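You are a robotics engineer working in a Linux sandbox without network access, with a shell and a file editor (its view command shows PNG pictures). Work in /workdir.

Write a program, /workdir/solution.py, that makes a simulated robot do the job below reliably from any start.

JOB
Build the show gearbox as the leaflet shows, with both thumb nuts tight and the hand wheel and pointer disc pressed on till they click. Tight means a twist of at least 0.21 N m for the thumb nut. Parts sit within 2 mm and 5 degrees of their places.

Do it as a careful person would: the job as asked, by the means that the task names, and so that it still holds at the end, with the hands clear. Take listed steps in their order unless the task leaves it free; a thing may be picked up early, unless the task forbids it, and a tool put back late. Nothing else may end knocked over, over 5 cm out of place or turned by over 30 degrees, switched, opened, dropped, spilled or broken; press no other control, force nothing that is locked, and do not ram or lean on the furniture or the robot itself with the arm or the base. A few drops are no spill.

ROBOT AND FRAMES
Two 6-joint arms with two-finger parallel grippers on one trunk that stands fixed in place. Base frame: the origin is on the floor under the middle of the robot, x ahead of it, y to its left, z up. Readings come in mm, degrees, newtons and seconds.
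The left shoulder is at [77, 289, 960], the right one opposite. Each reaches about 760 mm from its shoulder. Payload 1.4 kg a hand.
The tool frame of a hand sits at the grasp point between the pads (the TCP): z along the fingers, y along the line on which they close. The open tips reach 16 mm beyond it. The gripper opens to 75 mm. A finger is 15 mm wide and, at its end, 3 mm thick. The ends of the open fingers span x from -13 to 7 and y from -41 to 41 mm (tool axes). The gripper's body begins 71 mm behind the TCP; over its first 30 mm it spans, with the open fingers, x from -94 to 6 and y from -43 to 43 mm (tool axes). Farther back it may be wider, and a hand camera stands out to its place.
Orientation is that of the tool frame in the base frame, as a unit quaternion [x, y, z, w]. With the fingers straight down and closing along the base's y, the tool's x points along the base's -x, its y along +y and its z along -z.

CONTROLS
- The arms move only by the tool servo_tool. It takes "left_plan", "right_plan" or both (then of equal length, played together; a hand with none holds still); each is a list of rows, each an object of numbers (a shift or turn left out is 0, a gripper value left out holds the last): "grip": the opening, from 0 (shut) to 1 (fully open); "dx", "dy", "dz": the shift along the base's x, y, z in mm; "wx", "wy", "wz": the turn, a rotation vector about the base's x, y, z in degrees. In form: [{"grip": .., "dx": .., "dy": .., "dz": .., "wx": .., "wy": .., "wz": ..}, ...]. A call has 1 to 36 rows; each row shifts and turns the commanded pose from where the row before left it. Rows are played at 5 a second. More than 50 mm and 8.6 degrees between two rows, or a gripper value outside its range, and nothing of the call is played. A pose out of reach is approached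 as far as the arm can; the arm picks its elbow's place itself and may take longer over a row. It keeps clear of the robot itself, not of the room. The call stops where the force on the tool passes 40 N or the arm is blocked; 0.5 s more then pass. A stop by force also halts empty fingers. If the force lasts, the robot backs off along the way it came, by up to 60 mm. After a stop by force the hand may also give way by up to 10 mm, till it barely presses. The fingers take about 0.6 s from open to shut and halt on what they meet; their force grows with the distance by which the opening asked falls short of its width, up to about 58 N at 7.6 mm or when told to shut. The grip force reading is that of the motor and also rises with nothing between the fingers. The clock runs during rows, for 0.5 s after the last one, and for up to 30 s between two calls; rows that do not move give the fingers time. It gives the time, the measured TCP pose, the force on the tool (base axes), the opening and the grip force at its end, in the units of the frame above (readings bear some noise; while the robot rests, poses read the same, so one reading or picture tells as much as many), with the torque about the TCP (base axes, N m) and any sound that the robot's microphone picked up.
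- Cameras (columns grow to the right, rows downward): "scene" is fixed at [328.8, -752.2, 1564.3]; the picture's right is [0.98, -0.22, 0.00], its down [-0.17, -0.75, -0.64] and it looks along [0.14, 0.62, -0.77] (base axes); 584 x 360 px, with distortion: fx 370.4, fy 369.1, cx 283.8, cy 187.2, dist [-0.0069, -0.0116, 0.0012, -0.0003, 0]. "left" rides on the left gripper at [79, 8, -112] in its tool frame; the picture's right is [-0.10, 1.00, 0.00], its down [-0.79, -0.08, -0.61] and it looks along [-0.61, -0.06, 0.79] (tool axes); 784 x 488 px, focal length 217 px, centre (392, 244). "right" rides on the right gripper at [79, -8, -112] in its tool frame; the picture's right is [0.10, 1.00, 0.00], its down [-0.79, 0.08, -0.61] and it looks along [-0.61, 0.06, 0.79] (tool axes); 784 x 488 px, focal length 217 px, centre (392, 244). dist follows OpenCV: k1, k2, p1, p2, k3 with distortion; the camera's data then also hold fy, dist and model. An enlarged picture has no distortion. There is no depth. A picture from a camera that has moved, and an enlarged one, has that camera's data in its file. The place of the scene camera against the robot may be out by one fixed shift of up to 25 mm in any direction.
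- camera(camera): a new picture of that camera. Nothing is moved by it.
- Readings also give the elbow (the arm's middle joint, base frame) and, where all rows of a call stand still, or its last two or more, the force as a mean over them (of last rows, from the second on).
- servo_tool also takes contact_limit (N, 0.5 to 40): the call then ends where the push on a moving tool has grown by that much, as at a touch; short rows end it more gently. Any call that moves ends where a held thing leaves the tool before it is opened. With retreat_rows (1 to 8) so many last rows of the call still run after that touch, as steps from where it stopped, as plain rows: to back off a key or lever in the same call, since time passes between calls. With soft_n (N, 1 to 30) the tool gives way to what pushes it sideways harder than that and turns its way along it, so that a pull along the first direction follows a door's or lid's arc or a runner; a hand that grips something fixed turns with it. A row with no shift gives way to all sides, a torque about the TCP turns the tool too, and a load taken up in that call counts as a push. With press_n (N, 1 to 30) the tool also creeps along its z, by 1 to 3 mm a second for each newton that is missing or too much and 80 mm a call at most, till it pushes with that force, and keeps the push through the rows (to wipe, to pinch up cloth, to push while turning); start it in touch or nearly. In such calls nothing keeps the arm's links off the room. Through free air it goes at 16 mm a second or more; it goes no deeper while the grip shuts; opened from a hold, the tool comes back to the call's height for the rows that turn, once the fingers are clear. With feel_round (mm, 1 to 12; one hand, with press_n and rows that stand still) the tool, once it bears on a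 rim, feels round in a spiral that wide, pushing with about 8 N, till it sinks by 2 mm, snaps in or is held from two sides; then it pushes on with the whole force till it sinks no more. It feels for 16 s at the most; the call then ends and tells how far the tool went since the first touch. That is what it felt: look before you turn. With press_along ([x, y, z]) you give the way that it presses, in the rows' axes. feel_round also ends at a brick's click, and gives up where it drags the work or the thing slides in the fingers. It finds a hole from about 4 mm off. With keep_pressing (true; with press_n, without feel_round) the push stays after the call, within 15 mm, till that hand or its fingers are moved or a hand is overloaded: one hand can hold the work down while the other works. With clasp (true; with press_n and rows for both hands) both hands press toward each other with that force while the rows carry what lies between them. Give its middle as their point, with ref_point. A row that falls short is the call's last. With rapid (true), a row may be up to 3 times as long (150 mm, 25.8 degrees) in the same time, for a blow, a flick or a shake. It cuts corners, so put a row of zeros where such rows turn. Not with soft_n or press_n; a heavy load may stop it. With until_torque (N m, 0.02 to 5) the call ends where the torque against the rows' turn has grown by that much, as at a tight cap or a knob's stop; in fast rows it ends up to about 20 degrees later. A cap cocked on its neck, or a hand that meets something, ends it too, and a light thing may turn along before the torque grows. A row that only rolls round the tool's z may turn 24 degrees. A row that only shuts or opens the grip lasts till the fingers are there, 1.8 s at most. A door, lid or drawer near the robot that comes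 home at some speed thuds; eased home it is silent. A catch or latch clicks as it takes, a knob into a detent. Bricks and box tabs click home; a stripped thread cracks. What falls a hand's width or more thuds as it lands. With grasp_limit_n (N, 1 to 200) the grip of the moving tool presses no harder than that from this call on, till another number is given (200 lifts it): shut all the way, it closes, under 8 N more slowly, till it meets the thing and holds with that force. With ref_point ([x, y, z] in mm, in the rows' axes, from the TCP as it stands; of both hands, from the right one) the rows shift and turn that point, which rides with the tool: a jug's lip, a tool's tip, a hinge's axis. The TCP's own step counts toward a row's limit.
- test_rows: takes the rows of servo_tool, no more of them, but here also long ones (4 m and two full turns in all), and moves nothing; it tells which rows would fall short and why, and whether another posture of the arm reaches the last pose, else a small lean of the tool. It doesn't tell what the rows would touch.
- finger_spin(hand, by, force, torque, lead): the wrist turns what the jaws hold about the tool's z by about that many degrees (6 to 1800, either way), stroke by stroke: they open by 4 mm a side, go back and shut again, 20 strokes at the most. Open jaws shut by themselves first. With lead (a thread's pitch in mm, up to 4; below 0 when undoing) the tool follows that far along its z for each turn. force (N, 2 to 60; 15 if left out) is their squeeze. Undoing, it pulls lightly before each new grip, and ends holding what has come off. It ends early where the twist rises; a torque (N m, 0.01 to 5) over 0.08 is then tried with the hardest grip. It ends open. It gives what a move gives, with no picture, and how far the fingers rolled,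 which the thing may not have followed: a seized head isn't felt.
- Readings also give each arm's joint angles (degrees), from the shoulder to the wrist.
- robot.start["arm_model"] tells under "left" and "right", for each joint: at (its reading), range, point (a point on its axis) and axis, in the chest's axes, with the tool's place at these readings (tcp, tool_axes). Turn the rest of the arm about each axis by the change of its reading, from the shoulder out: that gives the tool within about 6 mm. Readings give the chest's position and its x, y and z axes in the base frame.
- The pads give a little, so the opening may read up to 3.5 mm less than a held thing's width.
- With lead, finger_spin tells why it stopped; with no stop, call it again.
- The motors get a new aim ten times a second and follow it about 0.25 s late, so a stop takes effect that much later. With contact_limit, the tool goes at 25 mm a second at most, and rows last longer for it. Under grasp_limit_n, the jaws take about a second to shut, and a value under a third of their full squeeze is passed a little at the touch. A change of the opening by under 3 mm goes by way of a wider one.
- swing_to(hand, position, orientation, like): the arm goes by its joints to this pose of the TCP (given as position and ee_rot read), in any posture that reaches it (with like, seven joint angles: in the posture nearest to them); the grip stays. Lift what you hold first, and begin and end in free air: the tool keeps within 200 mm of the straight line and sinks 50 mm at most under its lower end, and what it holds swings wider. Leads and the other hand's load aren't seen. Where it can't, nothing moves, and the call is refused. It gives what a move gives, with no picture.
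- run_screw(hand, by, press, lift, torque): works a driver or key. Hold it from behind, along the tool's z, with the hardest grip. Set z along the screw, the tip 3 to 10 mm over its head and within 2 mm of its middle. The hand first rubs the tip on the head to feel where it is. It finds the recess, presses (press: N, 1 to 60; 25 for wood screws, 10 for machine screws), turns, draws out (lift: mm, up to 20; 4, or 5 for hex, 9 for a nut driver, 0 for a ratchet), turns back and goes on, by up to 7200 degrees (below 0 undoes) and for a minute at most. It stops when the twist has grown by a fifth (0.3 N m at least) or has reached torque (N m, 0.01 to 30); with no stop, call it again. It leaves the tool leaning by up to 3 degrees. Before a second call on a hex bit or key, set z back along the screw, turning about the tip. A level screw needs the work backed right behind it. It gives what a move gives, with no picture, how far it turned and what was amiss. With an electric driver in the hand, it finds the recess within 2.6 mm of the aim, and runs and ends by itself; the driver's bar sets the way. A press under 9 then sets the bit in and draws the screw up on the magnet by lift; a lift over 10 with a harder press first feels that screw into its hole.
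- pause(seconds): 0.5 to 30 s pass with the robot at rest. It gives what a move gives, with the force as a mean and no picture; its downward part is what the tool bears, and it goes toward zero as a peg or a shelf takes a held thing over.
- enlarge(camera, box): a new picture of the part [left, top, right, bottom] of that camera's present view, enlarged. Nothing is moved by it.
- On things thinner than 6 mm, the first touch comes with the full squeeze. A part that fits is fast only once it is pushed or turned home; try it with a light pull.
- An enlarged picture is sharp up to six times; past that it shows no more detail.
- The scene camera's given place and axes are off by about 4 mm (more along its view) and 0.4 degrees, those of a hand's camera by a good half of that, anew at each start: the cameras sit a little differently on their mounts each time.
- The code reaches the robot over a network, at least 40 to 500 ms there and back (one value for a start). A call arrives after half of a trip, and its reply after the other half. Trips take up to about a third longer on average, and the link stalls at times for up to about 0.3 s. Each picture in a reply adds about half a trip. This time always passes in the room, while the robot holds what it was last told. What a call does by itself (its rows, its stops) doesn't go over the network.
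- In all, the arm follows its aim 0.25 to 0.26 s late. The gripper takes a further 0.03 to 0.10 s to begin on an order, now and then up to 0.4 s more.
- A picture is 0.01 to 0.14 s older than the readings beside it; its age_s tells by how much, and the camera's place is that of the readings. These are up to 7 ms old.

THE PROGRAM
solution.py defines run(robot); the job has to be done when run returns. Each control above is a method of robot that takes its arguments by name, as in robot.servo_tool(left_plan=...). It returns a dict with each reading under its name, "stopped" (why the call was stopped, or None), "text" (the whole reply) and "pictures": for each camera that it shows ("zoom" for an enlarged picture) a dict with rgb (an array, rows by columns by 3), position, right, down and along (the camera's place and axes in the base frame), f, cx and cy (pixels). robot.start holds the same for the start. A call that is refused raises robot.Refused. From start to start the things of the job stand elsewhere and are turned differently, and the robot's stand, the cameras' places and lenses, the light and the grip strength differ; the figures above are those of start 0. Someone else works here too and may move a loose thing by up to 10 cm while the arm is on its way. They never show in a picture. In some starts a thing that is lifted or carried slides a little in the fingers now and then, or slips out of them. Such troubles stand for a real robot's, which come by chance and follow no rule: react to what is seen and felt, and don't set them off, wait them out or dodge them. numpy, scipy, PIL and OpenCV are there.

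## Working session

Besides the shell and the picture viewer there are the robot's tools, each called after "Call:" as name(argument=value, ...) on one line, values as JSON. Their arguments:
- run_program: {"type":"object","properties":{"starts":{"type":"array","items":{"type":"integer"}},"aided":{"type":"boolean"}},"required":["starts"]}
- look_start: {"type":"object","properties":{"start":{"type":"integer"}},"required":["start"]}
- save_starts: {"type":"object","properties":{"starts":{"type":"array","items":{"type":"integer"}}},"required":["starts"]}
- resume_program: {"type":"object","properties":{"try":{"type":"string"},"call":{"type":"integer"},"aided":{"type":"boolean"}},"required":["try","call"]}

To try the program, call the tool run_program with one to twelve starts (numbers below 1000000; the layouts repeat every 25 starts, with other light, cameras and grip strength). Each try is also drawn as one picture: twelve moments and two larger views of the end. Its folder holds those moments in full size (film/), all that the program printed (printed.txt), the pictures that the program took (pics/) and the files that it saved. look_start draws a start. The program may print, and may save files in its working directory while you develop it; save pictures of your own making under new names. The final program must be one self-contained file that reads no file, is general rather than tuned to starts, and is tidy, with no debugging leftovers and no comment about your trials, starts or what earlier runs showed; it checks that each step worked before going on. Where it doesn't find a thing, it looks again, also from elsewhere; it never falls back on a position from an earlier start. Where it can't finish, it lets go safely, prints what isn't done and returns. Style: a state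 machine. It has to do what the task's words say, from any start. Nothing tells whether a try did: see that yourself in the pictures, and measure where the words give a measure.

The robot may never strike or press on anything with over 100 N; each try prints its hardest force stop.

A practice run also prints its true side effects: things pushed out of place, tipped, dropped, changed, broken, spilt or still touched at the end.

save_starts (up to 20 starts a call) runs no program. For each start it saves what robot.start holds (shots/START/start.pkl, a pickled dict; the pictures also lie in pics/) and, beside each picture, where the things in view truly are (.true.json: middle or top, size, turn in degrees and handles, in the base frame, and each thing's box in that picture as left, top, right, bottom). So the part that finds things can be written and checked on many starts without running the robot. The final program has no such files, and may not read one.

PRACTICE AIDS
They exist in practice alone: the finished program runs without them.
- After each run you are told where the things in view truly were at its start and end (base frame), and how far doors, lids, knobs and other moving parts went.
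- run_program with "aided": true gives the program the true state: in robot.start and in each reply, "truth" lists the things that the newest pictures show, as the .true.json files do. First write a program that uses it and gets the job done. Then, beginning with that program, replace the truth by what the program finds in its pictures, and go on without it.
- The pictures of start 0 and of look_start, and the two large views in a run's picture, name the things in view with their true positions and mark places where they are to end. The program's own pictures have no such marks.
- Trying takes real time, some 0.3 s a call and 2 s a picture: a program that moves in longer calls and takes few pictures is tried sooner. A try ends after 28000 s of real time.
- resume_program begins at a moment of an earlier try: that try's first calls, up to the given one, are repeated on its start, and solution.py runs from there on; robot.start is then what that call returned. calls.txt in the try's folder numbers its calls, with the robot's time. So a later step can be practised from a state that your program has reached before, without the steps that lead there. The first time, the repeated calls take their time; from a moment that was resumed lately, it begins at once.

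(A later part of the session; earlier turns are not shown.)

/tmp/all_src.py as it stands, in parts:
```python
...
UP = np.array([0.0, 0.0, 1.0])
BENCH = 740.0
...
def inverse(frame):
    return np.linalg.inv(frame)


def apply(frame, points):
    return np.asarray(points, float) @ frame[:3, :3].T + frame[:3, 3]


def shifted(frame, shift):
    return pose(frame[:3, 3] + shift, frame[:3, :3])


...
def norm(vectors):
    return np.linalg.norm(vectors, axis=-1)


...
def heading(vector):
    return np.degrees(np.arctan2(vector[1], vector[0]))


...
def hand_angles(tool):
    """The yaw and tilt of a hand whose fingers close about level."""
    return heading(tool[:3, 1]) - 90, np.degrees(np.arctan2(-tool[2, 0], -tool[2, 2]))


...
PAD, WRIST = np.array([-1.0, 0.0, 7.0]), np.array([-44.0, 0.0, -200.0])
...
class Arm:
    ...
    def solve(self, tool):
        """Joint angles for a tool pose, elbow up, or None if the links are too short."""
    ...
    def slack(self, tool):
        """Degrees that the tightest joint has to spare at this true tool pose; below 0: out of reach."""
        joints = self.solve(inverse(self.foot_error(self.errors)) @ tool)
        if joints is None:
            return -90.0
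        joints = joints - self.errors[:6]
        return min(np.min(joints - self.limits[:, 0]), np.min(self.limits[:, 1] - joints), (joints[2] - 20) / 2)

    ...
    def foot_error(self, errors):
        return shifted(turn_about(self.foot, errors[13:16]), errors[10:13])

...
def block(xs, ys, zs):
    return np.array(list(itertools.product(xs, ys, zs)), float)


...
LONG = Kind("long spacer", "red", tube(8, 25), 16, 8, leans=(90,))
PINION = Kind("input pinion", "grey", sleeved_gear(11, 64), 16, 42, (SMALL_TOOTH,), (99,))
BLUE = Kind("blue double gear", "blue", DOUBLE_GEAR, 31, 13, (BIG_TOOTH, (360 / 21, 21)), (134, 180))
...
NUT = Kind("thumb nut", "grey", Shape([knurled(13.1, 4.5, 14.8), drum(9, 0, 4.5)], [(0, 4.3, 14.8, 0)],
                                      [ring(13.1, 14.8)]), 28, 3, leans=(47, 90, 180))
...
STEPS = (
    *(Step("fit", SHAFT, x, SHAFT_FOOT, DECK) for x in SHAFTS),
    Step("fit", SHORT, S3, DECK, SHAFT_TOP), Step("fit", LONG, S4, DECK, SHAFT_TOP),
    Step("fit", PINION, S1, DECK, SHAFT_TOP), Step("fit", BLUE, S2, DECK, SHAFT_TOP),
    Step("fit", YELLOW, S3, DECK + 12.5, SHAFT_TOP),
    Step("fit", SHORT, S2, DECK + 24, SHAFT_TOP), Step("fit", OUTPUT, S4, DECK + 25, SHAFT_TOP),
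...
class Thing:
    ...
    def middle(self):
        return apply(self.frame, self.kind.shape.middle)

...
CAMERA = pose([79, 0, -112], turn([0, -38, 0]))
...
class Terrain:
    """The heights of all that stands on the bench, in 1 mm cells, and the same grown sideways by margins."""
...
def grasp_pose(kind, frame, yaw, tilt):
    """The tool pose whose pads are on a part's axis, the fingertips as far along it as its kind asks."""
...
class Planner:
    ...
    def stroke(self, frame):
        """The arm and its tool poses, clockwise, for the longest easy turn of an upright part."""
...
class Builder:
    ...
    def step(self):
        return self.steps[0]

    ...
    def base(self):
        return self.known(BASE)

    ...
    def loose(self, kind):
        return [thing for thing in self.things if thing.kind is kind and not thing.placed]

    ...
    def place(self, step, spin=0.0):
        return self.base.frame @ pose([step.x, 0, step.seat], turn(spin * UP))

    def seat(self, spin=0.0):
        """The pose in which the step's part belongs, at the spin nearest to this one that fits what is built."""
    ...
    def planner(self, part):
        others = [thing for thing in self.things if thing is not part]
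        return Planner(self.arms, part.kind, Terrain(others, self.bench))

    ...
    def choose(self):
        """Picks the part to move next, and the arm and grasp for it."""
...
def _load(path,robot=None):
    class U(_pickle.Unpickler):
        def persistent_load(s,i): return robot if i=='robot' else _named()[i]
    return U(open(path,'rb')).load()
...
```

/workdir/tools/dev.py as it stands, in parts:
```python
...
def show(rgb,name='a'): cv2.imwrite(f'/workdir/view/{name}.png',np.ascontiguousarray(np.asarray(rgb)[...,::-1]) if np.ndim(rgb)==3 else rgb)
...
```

```bash
cd /workdir && cat src/70_machine.py src/90_run.py | tail -n +331
```

```text
    # Putting it in.

    def depth(self):
        return self.step.entry - self.step.seat if self.plan.to_seat else 0.0

    def tool_for(self, height):
        """The tool pose that holds the part at this height above its target."""
        return shifted(self.plan.target, height * UP) @ inverse(self.hold)

    def offset(self):
        return (self.arm.tool @ self.hold - self.plan.target)[:3, 3]

    def register(self, views, hand):
        """Where these views of one camera show the base."""
        base, pivot = self.base, [self.step.x, 0, self.step.entry]
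        hiding = in_the_way([thing for thing in self.things if thing is not base], hand)
        fit = search(BASE.shape, [base.frame], views, box_grid(1, 4, 0), hiding, 0.7)
        fit = refine(BASE.shape, fit.frame, views, spread(1.3, 0.6, 0.12, 0.3), hiding, standing(base.frame), pivot,
                     (2, 1.2, 0.7, 0.4), discord=0.01)
        note("register", views[0].arm.side, apply(fit.frame, pivot) - apply(base.frame, pivot), difference(fit.frame, base.frame)[3:], fit.support)  # dev
        return fit if fit.support > 0.8 * SEEN else Fit(base.frame)

    def inspect(self):
        """Pictures of the part from both hands, set true against the base, and what may hide the part in them."""
        arm, box = self.arm, self.part.box(12)
        whole, close = arm.look(), arm.look(box)
        across = self.idle_arm.look(np.r_[self.base.box(5), box])
        keep_views([whole, close, across], self, f"in{_D.n:04d}")  # dev
        hand = hand_bodies(close.tool, arm.opening)
        near = self.register([whole, close], hand)
        self.shift_assembly(near.frame)
        far = self.register([across], hand)
        across.frame = near.frame @ inverse(far.frame) @ across.frame
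        self.in_doubt |= max(near.support, far.support) < SEEN
        return [close, across], in_the_way(self.others, hand)

    def align(self):
        """Measures how the part sits in the fingers, where it may have slid or swung."""
        part, shape = self.part, self.part.kind.shape
        part.frame = self.arm.tool @ self.hold
        views, hiding = self.inspect()
        if self.in_doubt:
            return self.setback("the base isn't where it was", self.put_aside)
        tool, pivot = views[0].tool, apply(inverse(self.hold), PAD)
        expected = tool @ self.hold
        near = search(shape, [expected], views, box_grid(0.6, 1.8, 1.8), hiding).frame
        fit = refine(shape, near, views, spread(0.8, 1.0, 0.7, 2), hiding, expected, pivot)
        first = fit  # dev
        for reach in (3, 6, 12):
            swung = [tool @ turn_about(PAD, swing) @ self.hold for swing in grid(([0, 3, 0], 2 * reach // 3))]
            far = search(shape, swung, views, grid((tool[:3, 0], reach), (tool[:3, 2], reach)), hiding, 0.5).frame
            slid = refine(shape, far, views, spread(2, 2, 3, 3), hiding, pivot=pivot, reaches=(2, 1.2, 0.7, 0.4))
            if slid.support > fit.support + 0.04 and slid.evidence > 1.05 * fit.evidence:
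                fit = slid
        note("in hand", difference(first.frame, expected), first.support, "slid", difference(fit.frame, expected), fit.support)  # dev
        sketch("hand", views, [(shape, fit.frame), (BASE.shape, self.base.frame)], hiding)  # dev
        if fit.support < 0.8 * SEEN:
            return self.setback("not made out in the fingers", self.put_aside)
        self.hold = inverse(tool) @ fit.frame
        if not self.plan.to_seat:
            return self.set_down
        self.plan.target = self.seat(self.spin_of(fit.frame))
        return self.insert

    def lower(self, line):
        """Lowers the held part toward a tool pose till it bears on something; gives its height then."""
        arm = self.arm
        arm.strain = STILL
        while (height := self.offset()[2]) > -8 and not arm.bearing and self.holding():
            if not arm.steer(line, 5.5 if height > self.depth() - 3 else np.clip(height - 6, 5, 14)):
                break
            note("down", self.offset(), arm.force, arm.strain[:3])  # dev
        note("lowered", self.offset()[2], self.depth())  # dev
        return self.offset()[2]

    def insert(self):
        """Feeds the part onto its pin or into its hole; where it catches, it is lifted and tried a little aside."""
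        arm, foot, depth = self.arm, self.hold[:3, 3], self.depth()
        height, home = min(depth, self.offset()[2]), 4 if self.step.action == "press on" else 2
        for attempt, (x, y, spin) in enumerate(PECKS):
            peck = np.array([x, y, height + 3.5, 0, 0, spin * (self.part.kind in DRIVEN_BY)])
            line = nudged(self.plan.target, peck) @ inverse(self.hold)
            if attempt:
                arm.rise(14, stride=7)
            if height >= home:
                arm.home_in(line, foot, 0.9)
            height = self.lower(line)
            if not self.holding():
                return self.release
            astray = height >= depth + 3 or norm(self.offset()[:2]) > 6
            if height < home and not astray:
                return self.press_on if self.step.action == "press on" else self.release
            arm.relax()
            if astray:
                break
        if height < depth - 5 and not astray and self.setbacks % 2:
            return self.release
        self.withdraw()
        return self.setback("it doesn't go in", self.align)

    def press_on(self):
        """Presses the part onto its sleeve, harder and harder, till it clicks."""
        arm = self.arm
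        arm.clicked = False
        for force in (12, 20, 30):
            arm.press(force)
            note("press", force, self.offset(), arm.force, lean_of(arm.tool @ self.hold))  # dev
            if arm.clicked:
                break
        self.fastened = True
        return self.release

    def release(self):
        self.part.frame = self.arm.tool @ self.hold
        self.let_go()
        return self.verify

    def tighten(self):
        """Runs a nut down its stud, stroke by stroke, till it stands against a firm twist."""
        self.part = nut = min((thing for thing in self.things if thing.kind is NUT and thing.placed),
                              key=lambda thing: norm(thing.middle - self.seat()[:3, 3]))
        self.arm, poses = self.planner(nut).stroke(self.seat())
        arm, gap, drags = self.arm, max(nut.frame[2, 3] - self.seat()[2, 3], 0), []
        note("strokes", arm.side, len(poses), np.array(hand_angles(poses[0])), gap)  # dev
        self.park(self.idle_arm)
        if len(poses) < 4 or not self.go_above(arm, poses[0], NUT.width + 12):
            return self.setback("no hand can turn it", self.survey)
        lead = THREAD_PITCH * (arm.yaw_at(poses[0]) - arm.yaw_at(poses[-1])) / 360
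        for k in range(int((gap + 1.5) / lead)):
            stroke = [shifted(tool, max(gap - k * lead, 1) * UP) for tool in poses]
            if k:
                arm.relax()
                arm.grip(NUT.width + 12)
                arm.move(*(tool for tool in stroke[::-1] if arm.yaw_at(tool) > arm.yaw_at(arm.tool)), swing=8.5)
            arm.home_in(stroke[0], PAD, 2.0)
            arm.grip(0)
            arm.strain = STILL
            if not self.holding():
                break
            if arm.move(*(shifted(tool, -2 * UP) for tool in stroke[1:]), swing=8.5, until_torque=0.2):
                drags.append(arm.twist)
                note("stroke", k, arm.twist, arm.force, arm.strain)  # dev
            elif self.resists(TIGHT + (np.clip(np.median(drags), 0, 0.25) if drags else 0.1), stroke[-1]):
                self.fastened = True
                break
        nut.frame = self.seat()
        self.let_go()
        return self.verify

    def resists(self, twist, end):
        """Turns the held nut on slowly toward the stroke's end; True once it has stood twice against this twist."""
        arm, firm = self.arm, 0
        for _ in range(min(int(arm.yaw_at(arm.tool) - arm.yaw_at(end)) // 3, 14)):
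            arm.move(turn_about(self.part.middle, (-0.5 if arm.twist > twist else -3) * UP) @ arm.tool, settle=2)
            note("twist", arm.twist, twist, arm.strain[5], arm.yaw_at(arm.tool))  # dev
            firm = firm + 1 if arm.twist > twist else 0
            if firm == 2:
                return True
        return False

    def verify(self):
        """Looks whether the part sits at its place now that it is let go."""
        part, shape = self.part, self.part.kind.shape
        part.placed, part.frame = True, self.place(self.step, self.spin_of(part.frame))
        views, hiding = self.inspect()
        heights = np.arange(0, self.step.entry - self.step.seat, 0.5)[:, None] * UP
        fit = search(shape, [part.frame], views, heights, hiding)
        fit = refine(shape, fit.frame, views, spread(0.6, 1, 0.7, 4), hiding, reaches=(1.6, 1.2, 0.7, 0.4))
        gap = fit.frame[2, 3] - part.frame[2, 3]
        note("verify", difference(fit.frame, part.frame), fit.support)  # dev
        sketch("verify", views, [(shape, fit.frame)], hiding)  # dev
        part.frame = fit.frame
        if fit.support > SEEN and gap < 1.8 and (self.fastened or self.step.action == "fit"):
            self.steps, self.setbacks, self.fastened = self.steps[1:], 0, False
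            return self.choose
        part.placed = self.step.action == "tighten"
        if fit.support > SEEN or part.placed:
            return self.setback("not home yet", self.choose)
        self.things.remove(part)
        return self.setback("not at its place", self.survey)

    # Putting things aside, and the end.

    def set_down(self):
        arm = self.arm
        arm.home_in(self.tool_for(5), PAD, 3.0)
        self.lower(arm.tool)
        if not self.holding():
            return self.lost
        self.part.frame = shifted(self.plan.target, self.offset() * [1, 1, 0])
        self.let_go()
        return self.choose

    def put_aside(self):
        """Sets whatever the hand holds down on a free spot of the bench, or else where it came from."""
        self.in_doubt = True
        if self.hold is None:
            return self.choose
        planner = self.planner(self.part)
        plan = planner.delivery(self.arm, self.hold, sum(planner.stops(self.plan.source), []), 50)
        self.plan = replace(self.plan, target=plan.target if plan.arm else self.plan.source, to_seat=False)
        self.go_above(self.arm, self.tool_for(0))
        return self.set_down

    def finish(self):
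        self.park(self.arm)
        self.park(self.idle_arm)
        return self.report

    def report(self):
        left = ", ".join(f"{step.action} the {step.kind.name}" for step in self.steps)
        print(f"Not done: {left}." if left else "The gearbox is built.")
def run(robot):
    builder = Builder(robot)
    state = builder.survey
    while state:
        try:
            state = state()
        except (robot.Refused, ValueError) as error:
            state = builder.fault(error)
```

```bash
cd /workdir && cat src/55_find.py; cat tools/first.py tools/plan_ck.py tools/restock.py tools/dev.py
```

```text
# ---------------------------------------------------------------- finding things

SEEN = 0.45  # the share of a part's edges that pictures have to bear out


def calibrate_mount(arm, whole_views, views):
    """Finds where the camera sits from enlarged pictures of the open fingertips."""
    misses = [difference(view.read_mount, arm.read_mount) for view in whole_views]
    arm.read_mount = nudged(arm.read_mount, np.mean(misses, 0))
    fingers = Shape(finger(-1, views[0].opening / 2, 2) + finger(1, views[0].opening / 2, 2), spacing=0.5)
    fingers.sharp[:] = False
    for view in views:
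        view.frame = arm.read_mount
    fit = search(fingers, [np.eye(4)], views, box_grid(1.5, 12, 12), blur=0.8)
    fit = search(fingers, [fit.frame], views, box_grid(0.5, 2.5, 5), blur=0.3)
    fit = search(fingers, [fit.frame], views, box_grid(0.2, 0.8, 1.6), blur=0.15)
    arm.mount_shift = -fit.frame[:3, 3]


BENCH_TINT = np.array([0.59, 0.69, 0.80])
# Ranges of hue, saturation and brightness, in pictures balanced so that the bench has its usual tint.
COLOURS = {
    "red": ((-25, 10), (0.4, 1), (0.2, 9)),
    "orange": ((12, 32), (0.4, 1), (0.3, 9)),
    "brass": ((30, 54), (0.35, 1), (0.12, 9)),
    "yellow": ((38, 68), (0.35, 1), (0.25, 9)),
    "green": ((105, 165), (0.35, 1), (0.15, 9)),
    "blue": ((200, 235), (0.47, 1), (0.25, 9)),
}
# Glare makes the bench look grey and steel mirrors its blue, so several lines are drawn between the two.
GREY_LIMITS = (0.12, 0.16, 0.205)
COLOURS.update({("grey", limit): ((-25, 335), (0, limit), (0, 9)) for limit in GREY_LIMITS})
COLOURS.update({("bench", limit): ((198, 224), (limit, 0.44), (0.28, 9)) for limit in GREY_LIMITS})


def bench_colour(views):
    """The bench's colour as one camera sees it: the commonest tint before the robot."""
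    spots = grid(([12, 0, 0], 16), ([0, 12, 0], 40)) + [430, 0, BENCH]
    sights = (sight(view, spots) for view in views)
    alike = seen = np.concatenate([sample(smoothed(view), pixels[weight > 0])
                                   for view, (pixels, weight) in zip(views, sights)])
    for _ in range(4):
        gaps = norm(unit(seen) - unit(np.median(alike, 0)))
        alike = seen[gaps <= np.quantile(gaps, 0.4)]
    return np.median(alike, 0)


def colour_masks(view):
    hsv = cv2.cvtColor(smoothed(view) * np.float32(BENCH_TINT / view.arm.bench_colour), cv2.COLOR_RGB2HSV)
    hsv[..., 0] = (hsv[..., 0] + 25) % 360 - 25
    return {colour: cv2.inRange(hsv, *np.array(ranges, float).T) for colour, ranges in COLOURS.items()}


def sight(view, points):
    """Pixels of room points in a whole picture, and how well it shows each: 0 if not at all."""
    if "hand" not in view.cache:
        view.cache["hand"] = hand_mask(view).astype(np.uint8)
    pixels, depth = view.project(points)
    distance = norm(points - view.eye)
    steepness = (view.eye[2] - points[..., 2]) / distance
    shown = view.shows(pixels, depth) & (sample(view.cache["hand"], pixels) == 0) & (steepness > 0.3)
    return pixels, shown * steepness * (200 / distance) ** 2


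def views_of(views, point, count):
    """The whole pictures that show a point best."""
    weights = np.array([sight(view, point[None])[1][0] for view in views])
    return [views[k] for k in np.argsort(-weights)[:count] if weights[k] > 0.06 * weights.max()]


class Mosaic:
    """The bench from above: at each spot, the share of the pictures that see a colour there."""

    STEP, CORNER, SIZE = 2.0, np.array([130.0, -760.0]), (360, 700)
    SPOTS = CORNER + STEP * np.moveaxis(np.indices(SIZE), 0, -1)

    def __init__(self, views, height):
        spots = np.dstack([self.SPOTS, np.full(self.SIZE, BENCH + height)])
        total, votes = 1e-9, dict.fromkeys(COLOURS, 0)
        for view in views:
            pixels, weight = map(np.float32, sight(view, spots))
            total += 255 * weight
            for colour, mask in colour_masks(view).items():
                votes[colour] += weight * sample(mask, pixels)
        self.views, self.shares = views, {colour: votes[colour] / total for colour in COLOURS}

    def bare(self, limit, gain=3):
        return np.minimum(gain * self.shares["bench", limit], 1)

    def match(self, kind, inside, around):
        """At each spot, how far one area shows a kind's colour and the area around it the bench."""
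        scores = []
        for limit in GREY_LIMITS if kind.colour == "grey" else GREY_LIMITS[:1]:
            coloured = cv2.filter2D(self.shares[("grey", limit) if kind.colour == "grey" else kind.colour], -1, inside)
            bare = self.bare(limit, 1 if kind is BASE else 3)
            scores.append(np.minimum(2 * coloured, 1) * cv2.filter2D(bare, -1, around - inside))
        return np.max(scores, 0)

    def blobs(self, kind, rest, weights=1.0):
        """Poses at which the outline of a part, resting like this, covers a patch of its colour; the best first."""
        corners = apply(rest, kind.shape.corners)
        corners = corners[ConvexHull(corners[:, :2]).vertices]
        reach = norm(corners[:, :2]).max()
        half = int(reach / self.STEP) + 8
        is_round = np.ptp(corners[:, :2], axis=0).min() > 1.8 * reach
        best, best_yaw = np.zeros(self.SIZE, np.float32), np.zeros(self.SIZE)
        for yaw in [0.0] if is_round else np.linspace(0, 180, int(0.7 * reach) + 4, endpoint=False):
            inside = np.zeros((2 * half + 1,) * 2, np.uint8)
            cv2.fillConvexPoly(inside, np.int32((corners @ turn([0, 0, -yaw]))[:, 1::-1] / self.STEP + half + 0.5), 1)
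            away = cv2.distanceTransform(1 - inside, cv2.DIST_L2, 3)
            score = self.match(kind, *(np.float32(area / area.sum()) for area in (inside, (away > 2) & (away < 6))))
            best_yaw[score > best], best = yaw, np.maximum(best, score)
        best = cv2.GaussianBlur(best, (0, 0), 1)
        best *= (best == ndimage.maximum_filter(best, 15)) * weights
        while best.max() > 0.2:
            peak = np.unravel_index(best.argmax(), self.SIZE)
            yield pose([*self.SPOTS[peak], BENCH], turn([0, 0, best_yaw[peak]])) @ rest, best[peak]
            best[norm(self.SPOTS - self.SPOTS[peak]) < max(reach / 2, 10)] = 0


class Bench:
    """Maps of the bench: its top, where nothing but the kit stands on it, and how high all else may be."""

    def __init__(self):
        self.top = self.free = np.zeros(Mosaic.SIZE, bool)

    def outline(self, mosaic):
        patches = ndimage.label(mosaic.bare(GREY_LIMITS[0]) > 0.5)[0]
        largest = patches == np.bincount(patches[patches > 0]).argmax()
        self.top = cv2.fillConvexPoly(np.uint8(largest), cv2.convexHull(cv2.findNonZero(np.uint8(largest))), 1) > 0
        self.free = largest & ((Mosaic.SPOTS[..., 0] < 350) | (mosaic.bare(GREY_LIMITS[1]) > 0.5))

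    def account_for(self, things):
        for thing in things:
            self.free = self.free | self.top & (norm(Mosaic.SPOTS - thing.middle[:2]) < thing.kind.shape.radius + 15)

    def heights(self):
        taken = ndimage.binary_opening(np.maximum.accumulate(self.top, axis=0) & ~self.free, iterations=6)
        return np.uint8(np.minimum(60 * taken + 3 * Mosaic.STEP * ndimage.distance_transform_edt(taken), 220))


@dataclass(eq=False)
class Thing:
    kind: Kind
    frame: np.ndarray
    merit: float = 0.0
    placed: bool = False

    @property
    def middle(self):
        return apply(self.frame, self.kind.shape.middle)

    def box(self, margin):
        corners = self.kind.shape.corners
        return apply(self.frame, block(*zip(corners.min(0) - margin, corners.max(0) + margin)))


def in_the_way(things, hand=()):
    """For a view, the bodies that may hide something: its own hand, these things and another hand."""
    return lambda view: [*hand_bodies(view.tool, view.opening), *hand,
                         *((thing.kind.shape, thing.frame) for thing in things)]


def locate(kind, frame, views, across, height, others=()):
    """Fits a part that rests roughly at this pose, turned any way about the vertical."""
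    hiding, middle = in_the_way(others), kind.shape.middle
    shifts, blur, fallen = box_grid(1.3, across, height), 0.9, 20 < lean_of(frame) < 160
    for step, count in ((15, 24),) if fallen else kind.spins or ((0, 1),):
        frames = [turn_about(apply(frame, middle), step * k * UP) @ frame for k in range(count)]
        frame = search(kind.shape, frames, views, shifts, hiding, blur).frame
        fit = refine(kind.shape, frame, views, spread(2, max(height / 3, 0.4), 0.5, 3 + 5 * fallen), hiding,
                     pivot=middle, reaches=(2.5, 1.6, 1.0, 0.6, 0.4))
        frame, shifts, blur = fit.frame, np.zeros((1, 3)), 0.4
    return fit


def candidates(mosaic, kind, rest, count, known, height=0.0, weights=1.0):
    """Things of one kind that the mosaic seems to show resting like this, where no known thing is."""
    blobs = ((frame, score) for frame, score in mosaic.blobs(kind, rest, weights)
             if not any(overlap(Thing(kind, frame), other) for other in known))
    for frame, score in itertools.islice(blobs, 14):
        views = views_of(mosaic.views, frame[:3, 3], 6 if kind.shape.radius < 50 else 12)
        fit = locate(kind, frame, views, 10, height, known)
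        merit = fit.support + 0.4 * score
        if fit.support > SEEN and merit > 0.87:
            yield Thing(kind, fit.frame, merit)
            count -= fit.support > 0.72
        if not count:
            return


def best_of(things, wanted):
    """The likeliest things of the wanted kinds that don't stand in each other."""
    found, wanted = [], list(wanted)
    for thing in sorted(things, key=lambda thing: -thing.merit):
        note("  candidate", thing.kind.name, thing.middle, lean_of(thing.frame), thing.merit)  # dev
        if thing.kind in wanted and not any(overlap(thing, other) for other in found):
            wanted.remove(thing.kind)
            found.append(thing)
    return found


def find(mosaic, wanted, known, height=1.3):
    """Things of the wanted kinds that stand as they were laid out."""
    return best_of([thing for kind in dict.fromkeys(wanted) for thing in
                    candidates(mosaic, kind, pose(kind.raised * UP), wanted.count(kind), known, height)], wanted)


def find_strays(mosaic, wanted, known, free):
    """Things of the wanted kinds that rest on the bench in any way; fallen ones only where it was free."""
    things = []
    for kind in dict.fromkeys(wanted):
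        count = wanted.count(kind)
        # A standing shaft mirrors the bench, so that only its top shows.
        upright = Mosaic(mosaic.views, kind.shape.height - 2) if kind is SHAFT else mosaic
        for height in (0, kind.raised) if kind is BRIDGE else (0,):
            things += candidates(upright, kind, pose(height * UP), count, known, weights=1 + free)
        for lean in kind.leans:
            things += candidates(mosaic, kind, kind.resting(lean), count, known, weights=2 * free)
    return best_of(things, wanted)


def support_for(thing, views, things):
    """How well whole pictures bear out that a thing is where it is thought to be."""
    hiding = in_the_way([other for other in things if other is not thing])
    views = views_of(views, thing.middle, 8)
    return refine(thing.kind.shape, thing.frame, views, spread(0.7, 0.4, 0.3, 2), hiding).support


def overlap(one, other):
    """Whether, seen from above, the middle of either thing lies on the other."""
    plumb = np.arange(-30, 31, 3)[:, None] * UP
    return any(a.kind.shape.distance(apply(inverse(a.frame), b.middle + plumb)).min() < 3
               for a, b in ((one, other), (other, one)))


def thing_equations(views, things, reach):
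    """Normal equations for the views' poses from the outlines of things that stand on the bench."""
    matrix, pull, updates = np.zeros((6 * len(views),) * 2), np.zeros(6 * len(views)), []
    for thing in things:
        centre, hiding = thing.frame[:3, 3], in_the_way([other for other in things if other is not thing])
        own = np.linalg.inv(spread(10, 0.4, 0.25, 5))
        own_pull = own @ difference(thing.frame, standing(thing.frame, thing.kind.raised))
        mixed = np.zeros((len(pull), 6))
        for view in views_of(views, centre, 14):
            contour = Contour(view, thing.kind.shape, thing.frame, hiding(view), most=300)
            if len(contour.index) > 8:
                block, drag = contour.equations(thing.frame, reach)
                carry = -np.block([[np.eye(3), -np.radians(skew(centre - view.eye))], [np.zeros((3, 3)), np.eye(3)]])
                part = slice(6 * views.index(view), 6 * views.index(view) + 6)
                own, own_pull, mixed[part] = own + block, own_pull - drag, carry.T @ block
                matrix[part, part] += carry.T @ block @ carry
                pull[part] -= carry.T @ drag
        matrix -= mixed @ np.linalg.solve(own, mixed.T)
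        pull -= mixed @ np.linalg.solve(own, own_pull)
        updates.append((own, own_pull, mixed))

    def move_things(view_steps):
        for thing, (own, own_pull, mixed) in zip(things, updates):
            thing.frame = nudged(thing.frame, -np.linalg.solve(own, own_pull + view_steps @ mixed))

    return matrix, pull, move_things


def standing(frame, height=0.0):
    """The pose set upright, at this height above the bench."""
    return pose([*frame[:2, 3], BENCH + height], turn(turn_between(frame[:3, 2], UP)) @ frame[:3, :3])


def calibrate_by_things(arms, views, things, reaches):
    for reach in reaches:
        matrix, pull, move_things = thing_equations(views, things, reach)
        move_things(adjust(arms, views, matrix, pull))
"""first.py RUN... : redo the first survey's finding with the saved calibration; writes cache/b{RUN}.pkl"""
exec(open('/workdir/tools/dev.py').read())
C=[]
def note(*a):
    if a[0]=='  candidate': C.append(a[1:])
calibrate_by_spots=lambda *a:True; calibrate_by_things=lambda *a:0; LANDMARKS=[]
for run in sys.argv[1:]:
    vs,b=load_views(sorted(glob.glob(f'runs/{run}/sv*.pkl'))[0]); old=b.things; b.steps=list(STEPS); b.bench=Bench(); C.clear(); t0=time.time()
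    for a in b.arms: a.bench_colour=bench_colour([v for v in vs if v.arm is a])
    ok=b.calibrate(vs); b.take_stock(vs); _dump(b,f'cache/b{run}.pkl')
    new=[f'{t.kind.name} {t.middle.round()}' for t in b.things if min([norm(t.middle-o.middle) for o in old if o.kind is t.kind]+[99])>3]
    low=min((t for t in b.things if t.merit),key=lambda t:t.merit)
    false=[f'{c[0]} {c[1].round()} {c[3]:.2f}' for c in C if min(norm((c[1]-t.middle)[:2]) for t in b.things)>30]
    print(run,ok,[k.name for k in b.missing()],'new',new,'low',low.kind.name,round(low.merit,2),'false',false,f'{time.time()-t0:.0f}s',flush=True)
exec(open('/workdir/tools/dev.py').read())
checkpoint=lambda b:None
import sys
for s in sys.argv[1:]:
    n,b=_load(f'/workdir/runs/{s}/ck0.pkl'); b.steps=list(STEPS)
    for a in b.arms: a.barred=[]
    print('#####',s,b.base.middle,heading(b.base.frame[:3,0]))
    _n=note; note=lambda *a: _n(*a) if (a[-2]>7 or a[-1]) else None
    tot=time.time()
    while b.steps:
        t=time.time(); st=b.choose()
        if st.__name__=='tighten':
            b.part=min((x for x in b.things if x.kind is NUT),key=lambda x:norm(x.middle-b.seat()[:3,3]))
            a,p=Planner(b.arms,NUT,Terrain(b.others,b.clutter)).stroke(b.seat()); print('stroke',a.side,len(p),hand_angles(p[0]))
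        elif st.__name__!='approach': print('FAIL',st.__name__); break
        else: b.part.frame=b.plan.target; b.part.placed=b.plan.to_seat
        if b.plan.to_seat: b.steps.pop(0)
        if time.time()-t>4: print('   t',time.time()-t)
    note=_n; print('total',time.time()-tot)
"""restock.py RUN svNNNN ... : redo take_stock for the step's kind and plan"""
exec(open('/workdir/tools/dev.py').read())
C=[]
def note(*a):
    if a[0]=='  candidate': C.append(f'{a[2].round()} {a[3]:.0f} {a[4]:.2f};')
for arg in sys.argv[1:]:
    run,sv=arg.split('/'); C.clear()
    v0,_=load_views(sorted(glob.glob(f'runs/{run}/sv*.pkl'))[0]); vs,b=load_views(f'runs/{run}/{sv}.pkl')
    for V in (v0,vs):
        for a in {v.arm for v in V}: a.bench_colour=bench_colour([v for v in V if v.arm is a])*(SURVEY_CHANGES[1][1] if V is vs else 1)
    b.steps=list(STEPS[len(STEPS)-len(b.steps):]); b.bare_at_first=Mosaic(v0,9).bare; old=b.loose(b.step.kind)
    b.things=[t for t in b.things if t not in old]; t0=time.time(); b.take_stock(vs)
    print(arg,b.step.kind.name,'old',*[t.middle.round() for t in old],'new',*[f'{t.middle.round()} {lean_of(t.frame):.0f}' for t in b.loose(b.step.kind)],'|',*C[:3],f'{time.time()-t0:.0f}s',end=' ')
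    if b.loose(b.step.kind): p,_=b.best_plan(); print('cost',round(p.cost,1),p.to_seat,end='')
    print(flush=True)
"""offline helpers: exec(open('/workdir/tools/dev.py').read())"""
import pickle, glob, os, sys, types, time, json
_src=''.join(open(f).read()+'\n\n' for f in sorted(glob.glob('/workdir/src/*.py')))
_src+=open('/workdir/tools/devrun.py').read()+'\nnote=print\n'
open('/tmp/all_src.py','w').write(_src)
exec(compile(_src,'/tmp/all_src.py','exec'))
np.set_printoptions(precision=2,suppress=True,linewidth=200)
def read_log(run,pics=True):
    out=[]; f=open(f'/workdir/runs/{run}/log.pkl','rb')
    while True:
        try: out.append(pickle.load(f))
        except Exception: break
    files=sorted([f for f in glob.glob(f'/workdir/runs/{run}/pics/*.png') if not os.path.basename(f).startswith('000_')],key=lambda f:int(os.path.basename(f).split('_')[0]))
    for n,k,r in out:
        for c,p in r.get('pictures',{}).items():
            if n=='start': p['rgb']=cv2.imdecode(np.frombuffer(p['rgb'],np.uint8),1)
            elif files:
                p['file']=files.pop(0)
                if pics: p['rgb']=cv2.imread(p['file'])[...,::-1]
    return out
def survey_views(run):
    log=read_log(run); robot=types.SimpleNamespace(start=log[0][2]); arms=[Arm(robot,s) for s in ('left','right')]; V=[]; truth={}
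    for n,k,r in log:
        for t in r.get('truth',[]): truth[(t['name'],tuple(t['centre']))]=t
        for a in arms:
            if 'left_position' in r: a.update(r)
            if a.side in r['pictures'] or (n=='enlarge' and k['camera']==a.side):
                v=View(r['pictures'].get(a.side) or r['pictures']['zoom']); v.arm,v.joints,v.play,v.opening=a,a.joints,a.play,a.opening; v.frame=a.camera_frame(v,a.errors); V.append(v)
    return arms,V,list(truth.values())
def show(rgb,name='a'): cv2.imwrite(f'/workdir/view/{name}.png',np.ascontiguousarray(np.asarray(rgb)[...,::-1]) if np.ndim(rgb)==3 else rgb)
def tile(ims,cols):
    h=max(i.shape[0] for i in ims); w=max(i.shape[1] for i in ims); rows=-(-len(ims)//cols); M=np.zeros((rows*h,cols*w,3),np.uint8)
    for k,i in enumerate(ims):
        i=i if i.ndim==3 else np.dstack([i]*3)
        M[k//cols*h:k//cols*h+i.shape[0],k%cols*w:k%cols*w+i.shape[1]]=i
    return M
def overlay(view,items,k=1,others=(),crop=None):
    I=cv2.resize(view.rgb,None,fx=k,fy=k,interpolation=cv2.INTER_CUBIC); allp=[]
    for n,(shape,frame) in enumerate(items):
        c=Contour(view,shape,frame,others,most=900); px=c.drawn(frame)[0]; allp.append(px)
        for p in px: cv2.circle(I,tuple(int(round(((a+.5)*k-.5)*16)) for a in p),12,[(255,0,255),(0,255,0),(255,255,0),(0,255,255)][n%4],-1,cv2.LINE_AA,4)
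    if crop is not None and len(allp[0]):
        p=allp[0]*k; lo=np.maximum(p.min(0)-crop,0).astype(int); hi=(p.max(0)+crop).astype(int); I=I[lo[1]:hi[1],lo[0]:hi[0]]
    return np.ascontiguousarray(I[::-1,::-1])
def fitbox(I,w,h):
    s=min(w/I.shape[1],h/I.shape[0]); return cv2.resize(I,None,fx=s,fy=s,interpolation=cv2.INTER_AREA)
KINDS={k.name:k for k in list(globals().values()) if isinstance(k,Kind)}
def load_det(s):
    arms,A,truth,T=pickle.load(open(f'/workdir/cache/det{s}.pkl','rb')); return arms,A,truth,[Thing(KINDS[n],f) for n,f in T]
def pic_views(run,b,first=0,count=24):
    """whole hand-camera views from the pics folder, with the builder's calibration"""
    fs=sorted([f for f in glob.glob(f'/workdir/runs/{run}/pics/*.png') if not os.path.basename(f).startswith('000_') and 'zoom' not in f],key=lambda f:int(os.path.basename(f).split('_')[0]))[first:first+count]; V=[]
    for f in fs:
        p=json.load(open(f[:-4]+'.json')); p['rgb']=cv2.imread(f)[...,::-1]; a=b.arms['right' in os.path.basename(f)]; v=View(p)
        v.arm,v.joints,v.play,v.opening=a,a.solve(v.read@inverse(a.read_mount)),np.zeros(6),75.; v.frame=a.camera_frame(v,a.errors); V.append(v)
    return V
def layout_runs():
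    R={}
    for f in sorted(glob.glob('/workdir/runs/0[12]*/ck0.pkl')):
        r=f.split('/')[-2]
        if glob.glob(f'/workdir/runs/{r}/sv*.pkl'): R[int(r.split('start')[1])%25]=r
    return dict(sorted(R.items()))
```

```bash
cd /workdir && export OMP_NUM_THREADS=1 && (timeout 500 python3 tools/first.py 023_start23 & timeout 500 python3 tools/first.py 023_start24; wait); ls cache/b*.pkl | wc -l; ls cache/b*.pkl
```

```text
023_start24 True [] new [] low output gear 1.1 false ['holder with the shafts [267. 448. 768.] 0.89'] 26s
023_start23 True [] new [] low blue double gear 0.92 false [] 34s
40
cache/b019_start0.pkl
cache/b019_start1.pkl
cache/b019_start10.pkl
cache/b019_start3.pkl
cache/b019_start4.pkl
cache/b019_start5.pkl
cache/b019_start6.pkl
cache/b019_start7.pkl
cache/b019_start8.pkl
cache/b019_start9.pkl
cache/b021_start11.pkl
cache/b021_start12.pkl
cache/b021_start13.pkl
cache/b021_start14.pkl
cache/b021_start15.pkl
cache/b021_start16.pkl
cache/b021_start17.pkl
cache/b021_start4.pkl
cache/b021_start6.pkl
cache/b021_start7.pkl
cache/b022_start100.pkl
cache/b022_start101.pkl
cache/b022_start102.pkl
cache/b022_start103.pkl
cache/b022_start105.pkl
cache/b022_start108.pkl
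cache/b022_start109.pkl
cache/b022_start110.pkl
cache/b022_start113.pkl
cache/b022_start116.pkl
cache/b023_start18.pkl
cache/b023_start19.pkl
cache/b023_start20.pkl
cache/b023_start203.pkl
cache/b023_start205.pkl
cache/b023_start21.pkl
cache/b023_start216.pkl
cache/b023_start22.pkl
cache/b023_start23.pkl
cache/b023_start24.pkl
```

```bash
cd /workdir && cat > tools/plan_ck.py <<'EOF'
"""plan_ck.py RUN... : plan the whole job offline from cache/b{RUN}.pkl"""
exec(open('/workdir/tools/dev.py').read())
checkpoint=lambda b:None
import sys
LIM=float(os.environ.get('LIM',7))
for s in sys.argv[1:]:
    b=_load(f'/workdir/cache/b{s}.pkl'); b.steps=list(STEPS); b.in_doubt=False; b.setbacks=0; b.hold=None
    for a in b.arms: a.barred=[]
    print('#####',s,b.base.middle,heading(b.base.frame[:3,0]))
    _n=note; note=lambda *a: _n(*a) if (a[0]=='plan' and (a[-2]>LIM or a[-1])) else None
    tot=time.time()
    while b.steps:
        t=time.time(); st=b.choose()
        if st.__name__=='tighten':
            b.part=min((x for x in b.things if x.kind is NUT),key=lambda x:norm(x.middle-b.seat()[:3,3]))
            a,p=b.planner(b.part).stroke(b.seat())
            if len(p)<12: print('stroke',a.side,len(p),hand_angles(p[0]) if p else '')
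        elif st.__name__!='approach':
            print('FAIL',st.__name__,b.step.kind.name); b.things.append(Thing(b.step.kind,b.place(b.step),placed=True)); b.steps.pop(0); b.setbacks=0; continue
        else: b.part.frame=b.plan.target; b.part.placed=b.plan.to_seat
        if b.plan.to_seat: b.steps.pop(0)
        if time.time()-t>6: print('   t',time.time()-t)
    note=_n; print('total',round(time.time()-tot),flush=True)
EOF
export OMP_NUM_THREADS=1; LIM=0 python3 tools/plan_ck.py 023_start23; python3 - <<'EOF'
exec(open('/workdir/tools/dev.py').read())
b=_load('cache/b023_start23.pkl')
for t in b.things: print(t.kind.name,t.middle.round(),[round(norm((t.middle-a.foot)[:2])) for a in b.arms], round(heading(t.frame[:3,0])))
for a in b.arms: print(a.foot,a.errors[10:13],a.limits.T)
T=Terrain(b.things,b.bench)
I=np.dstack([np.minimum(T.maps[0].astype(int)*3,255).astype(np.uint8),np.uint8(T.free)*80,np.uint8(b.bench.top.repeat(2,0).repeat(2,1))*80])
show(I[::-1,::-1])
EOF
```

```text
##### 023_start23 [ 548.86 -203.7   776.16] -91.25951399833232
plan thumb nut [ 702.37 -139.32  746.92] right [10. 44.] [40.26 43.5 ] 7.4684006038192905 ('RELAY', array([400.,  50., 740.]), np.float64(8.537736462515939e-07))
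plan shaft [551.15  -6.56 774.  ] right [30. 28.] [23.72 27.79] 3.4218017623201664 
   t 7.979802131652832
plan shaft [528.2  26.2 774. ] right [30. 28.] [ 8.72 27.79] 3.3791148123895436 
plan shaft [482.3   91.72 774.  ] right [40. 28.] [ 3.72 27.81] 3.4333172093036124 
plan shaft [505.25  58.96 774.  ] right [40. 28.] [ 3.72 27.81] 3.3543387135217193 
plan short spacer [ 361.56 -162.53  746.68] right [20. 12.] [ 3.55 12.43] 3.4505515293519595 
long spacer: no grasp reaches it
FAIL survey long spacer
plan input pinion [ 753.14 -197.72  772.66] right [10. 52.] [24.   51.94] 18.452927864107863 
blue double gear: no grasp reaches it
FAIL survey blue double gear
plan yellow double gear [438.31 219.47 752.19] right [50. 39.] [15.01 38.86] 6.6989537271418325 
plan short spacer [547.04 183.56 746.16] left [-10.  12.] [-39.77  12.33] 10.75724006416456 ('RELAY', array([360.,  20., 740.]), np.float64(0.0))
   t 17.295446157455444
plan short spacer [360.    20.   746.25] right [50. 20.] [18.74 20.21] 3.674239258605809 
plan output gear [ 486.01 -486.19  759.32] right [-20.  12.] [-30.36  12.29] 3.0795073738842706 
plan pillar [ 390.79 -111.08  759.18] right [30. 20.] [16.2  20.49] 2.987543753719076 
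plan pillar [ 358.42 -339.55  759.36] right [-10.  12.] [-73.24  12.36] 4.069970251629756 
plan bridge plate [ 456.36 -242.49  755.16] right [-268.78   12.  ] [88.74 12.11] 6.590644889847225 
plan bush [ 412.91 -486.24  746.57] right [-30.  20.] [13.53 20.07] 2.797684855420445 
plan bush [ 565.99 -529.52  745.72] right [-20.  20.] [ 8.81 20.11] 3.5006847234868976 
plan thumb nut [413.35  -2.38 747.64] right [40. 20.] [24.55 19.98] 2.99401908783972 
plan thumb nut [400.   50.  747.4] right [50. 12.] [ 3.74 12.13] 2.780642112954421 
plan hand wheel [ 649.54 -400.91  759.78] right [-10.  28.] [46.55 27.32] 4.401547748807786 
plan pointer disc [ 350.3  -456.67  750.28] right [-30.  12.] [43.43 11.2 ] 2.4672845068984044 
total 83
shaft holder [517.  43. 750.] [524, 571] 125
bridge plate [ 456. -242.  755.] [672, 400] 91
base [ 549. -204.  776.] [702, 498] -91
hand wheel [ 650. -401.  760.] [916, 598] -118
yellow double gear [438. 219. 752.] [387, 642] 124
thumb nut [413.  -2. 748.] [465, 462] -1
pointer disc [ 350. -457.  750.] [811, 330] 0
bush [ 413. -486.  747.] [862, 399] 0
pillar [ 391. -111.  759.] [528, 381] -2
pillar [ 358. -340.  759.] [706, 301] 2
thumb nut [ 702. -139.  747.] [778, 662] 0
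bush [ 566. -530.  746.] [972, 556] 0
short spacer [ 362. -163.  747.] [552, 331] 0
output gear [ 486. -486.  759.] [894, 465] 1
short spacer [547. 184. 746.] [501, 686] 0
long spacer [746.  78. 753.] [721, 783] 0
input pinion [ 753. -198.  773.] [853, 701] 0
blue double gear [ 723. -555.  752.] [1082, 711] 134
bridge rest [ 456. -242.  746.] [672, 401] 91
shaft [551.  -7. 774.] [579, 572] 125
shaft [528.  26. 774.] [542, 571] 125
shaft [505.  59. 774.] [506, 572] 125
shaft [482.  92. 774.] [471, 576] 125
[ 60.  300.2 919.2] [-6.35 -5.47  0.44] [[-148.  -88.    2.  -88.    2. -118.]
 [ 173.  118.  175.   88.  178.  118.]]
[  60.  -299.8  919.2] [ 2.56  4.02 -0.01] [[-148.  -88.    2.  -88.    2. -118.]
 [ 173.  118.  175.   88.  178.  118.]]
```

View /workdir/view/a.png

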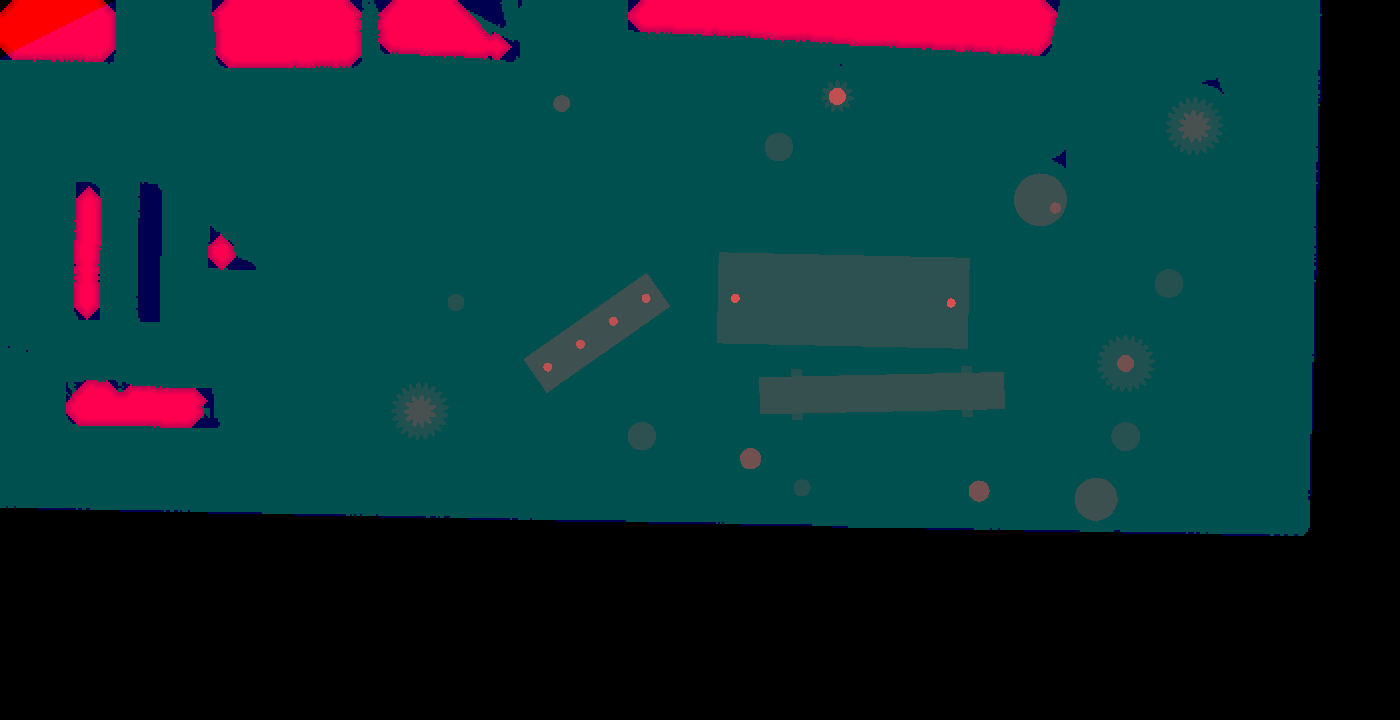

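```bash
cd /workdir && export OMP_NUM_THREADS=1; python3 - <<'EOF'
exec(open('/workdir/tools/dev.py').read())
b=_load('cache/b023_start23.pkl')
for kind,a in ((LONG,b.arms[0]),(BLUE,b.arms[1]),(PINION,b.arms[1])):
    t=b.loose(kind)[0]; yaw=heading(t.middle-a.foot); print(kind.name,yaw)
    for tilt in (48,52,55,58,61,64,68,72):
        tool=grasp_pose(kind,t.frame,yaw,tilt)
        cam=apply(tool@CAMERA,block((-11,11),(-11,11),(-11,11)))[:,2].min()-BENCH
        print('  ',tilt,'tcp',round(tool[2,3]-BENCH,1),'pad',round(apply(tool,PAD)[2]-BENCH,1),'cam',round(cam,1),'wrist r',round(norm((apply(tool,WRIST)-a.foot)[:2])),'slack',round(a.slack(tool),1),round(a.slack(shifted(tool,50*UP)),1),round(a.slack(shifted(tool,100*UP)),1), a.solve(inverse(a.foot_error(a.errors))@tool))
EOF
ls runs/023_start23 | head -30; ls runs | tr '\n' ' '
```

```text
long spacer -17.97337019504476
   48 tcp 23.5 pad 19.5 cam 28.0 wrist r 596 slack -90.0 -90.0 -90.0 None
   52 tcp 22.9 pad 19.4 cam 18.6 wrist r 584 slack -90.0 -90.0 -90.0 None
   55 tcp 22.4 pad 19.2 cam 10.4 wrist r 576 slack -90.0 -90.0 -90.0 None
   58 tcp 21.9 pad 19.1 cam 2.2 wrist r 568 slack -90.0 -90.0 -90.0 None
   61 tcp 21.4 pad 18.9 cam -6.0 wrist r 561 slack 3.8 5.3 2.7 [17.3  89.01 27.7   3.14 89.34 -0.19]
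   64 tcp 20.8 pad 18.6 cam -14.2 wrist r 554 slack 8.5 10.0 9.0 [17.29 85.68 37.14 -5.97 89.32 -0.16]
   68 tcp 20.0 pad 18.3 cam -24.9 wrist r 545 slack 12.2 14.0 13.8 [ 17.29  83.89  44.56 -15.6   89.31  -0.12]
   72 tcp 19.1 pad 17.9 cam -35.5 wrist r 537 slack 14.6 16.7 17.1 [ 17.28  83.49  49.35 -24.    89.3   -0.07]
blue double gear -21.05212703292399
   48 tcp 28.5 pad 24.6 cam 33.0 wrist r 585 slack -90.0 -90.0 -90.0 None
   52 tcp 28.0 pad 24.5 cam 23.7 wrist r 574 slack -90.0 -90.0 -90.0 None
   55 tcp 27.5 pad 24.3 cam 15.5 wrist r 566 slack 3.7 3.1 -90.0 [-21.53  86.39  27.44  12.13  89.74  -0.46]
   58 tcp 27.0 pad 24.1 cam 7.3 wrist r 558 slack 9.3 9.5 6.9 [-21.54  82.    38.77   2.19  89.71  -0.45]
   61 tcp 26.5 pad 23.9 cam -0.9 wrist r 550 slack 12.8 13.4 11.9 [-21.55  79.8   45.8   -5.65  89.68  -0.44]
   64 tcp 25.9 pad 23.7 cam -9.1 wrist r 543 slack 15.4 16.3 15.4 [-21.56  78.58  51.02 -12.64  89.65  -0.42]
   68 tcp 25.1 pad 23.4 cam -19.8 wrist r 535 slack 18.0 19.3 18.9 [-21.57  77.94  56.2  -21.18  89.61  -0.4 ]
   72 tcp 24.2 pad 23.0 cam -30.4 wrist r 527 slack 19.9 21.5 21.6 [-21.58  78.14  59.9  -29.08  89.58  -0.38]
input pinion 8.37781607965837
   48 tcp 57.9 pad 54.0 cam 62.4 wrist r 575 slack -90.0 -90.0 -90.0 None
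   52 tcp 57.4 pad 53.8 cam 53.1 wrist r 564 slack 5.7 1.7 -90.0 [ 8.03 80.03 31.58 17.33 89.56 -0.  ]
   55 tcp 56.9 pad 53.7 cam 44.9 wrist r 556 slack 11.1 9.4 4.0 [ 8.03 75.77 42.38  7.79 89.56  0.02]
   58 tcp 56.4 pad 53.5 cam 36.7 wrist r 548 slack 14.8 13.8 10.6 [ 8.03 73.32 49.68 -0.06 89.56  0.04]
   61 tcp 55.8 pad 53.3 cam 28.5 wrist r 540 slack 17.6 17.1 14.8 [ 8.03 71.78 55.32 -7.17 89.56  0.07]
   64 tcp 55.3 pad 53.1 cam 20.3 wrist r 533 slack 19.9 19.7 18.0 [  8.03  70.87  59.87 -13.81  89.57   0.09]
   68 tcp 54.4 pad 52.7 cam 9.5 wrist r 525 slack 22.3 22.5 21.4 [  8.03  70.42  64.67 -22.15  89.57   0.12]
   72 tcp 53.6 pad 52.3 cam -1.1 wrist r 517 slack 24.1 24.8 24.1 [  8.03  70.68  68.29 -30.04  89.58   0.15]
calls.txt
ck0.pkl
ck1.pkl
ck2.pkl
ck3.pkl
ck4.pkl
ck5.pkl
film
film.png
in0074.pkl
in0094.pkl
in0109.pkl
in0126.pkl
in0140.pkl
in0152.pkl
in0170.pkl
in0182.pkl
in0195.pkl
in0208.pkl
in0222.pkl
notes.txt
pics
printed.txt
sk0062_hover.jpg
sk0062_hover.pkl
sk0074_hand.jpg
sk0085_hover.jpg
sk0085_hover.pkl
sk0094_hand.jpg
sk0109_verify.jpg
002_start0 003_start11 004_start11 005_start2 006_start0 006_start11 007_start0 007_start1 007_start2 007_start4 007_start5 007_start7 007_start9 008_start2 009_start2 010_start2 011_start2 012_start2 013_start2 014_start2 015_start2 016_start2 017_start2 018_start2 019_start0 019_start1 019_start10 019_start3 019_start4 019_start5 019_start6 019_start7 019_start8 019_start9 020_start3 021_start11 021_start12 021_start13 021_start14 021_start15 021_start16 021_start17 021_start4 021_start6 021_start7 022_start100 022_start101 022_start102 022_start103 022_start105 022_start108 022_start109 022_start110 022_start113 022_start116 023_start18 023_start19 023_start20 023_start203 023_start205 023_start21 023_start216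 023_start22 023_start23 023_start24 
```

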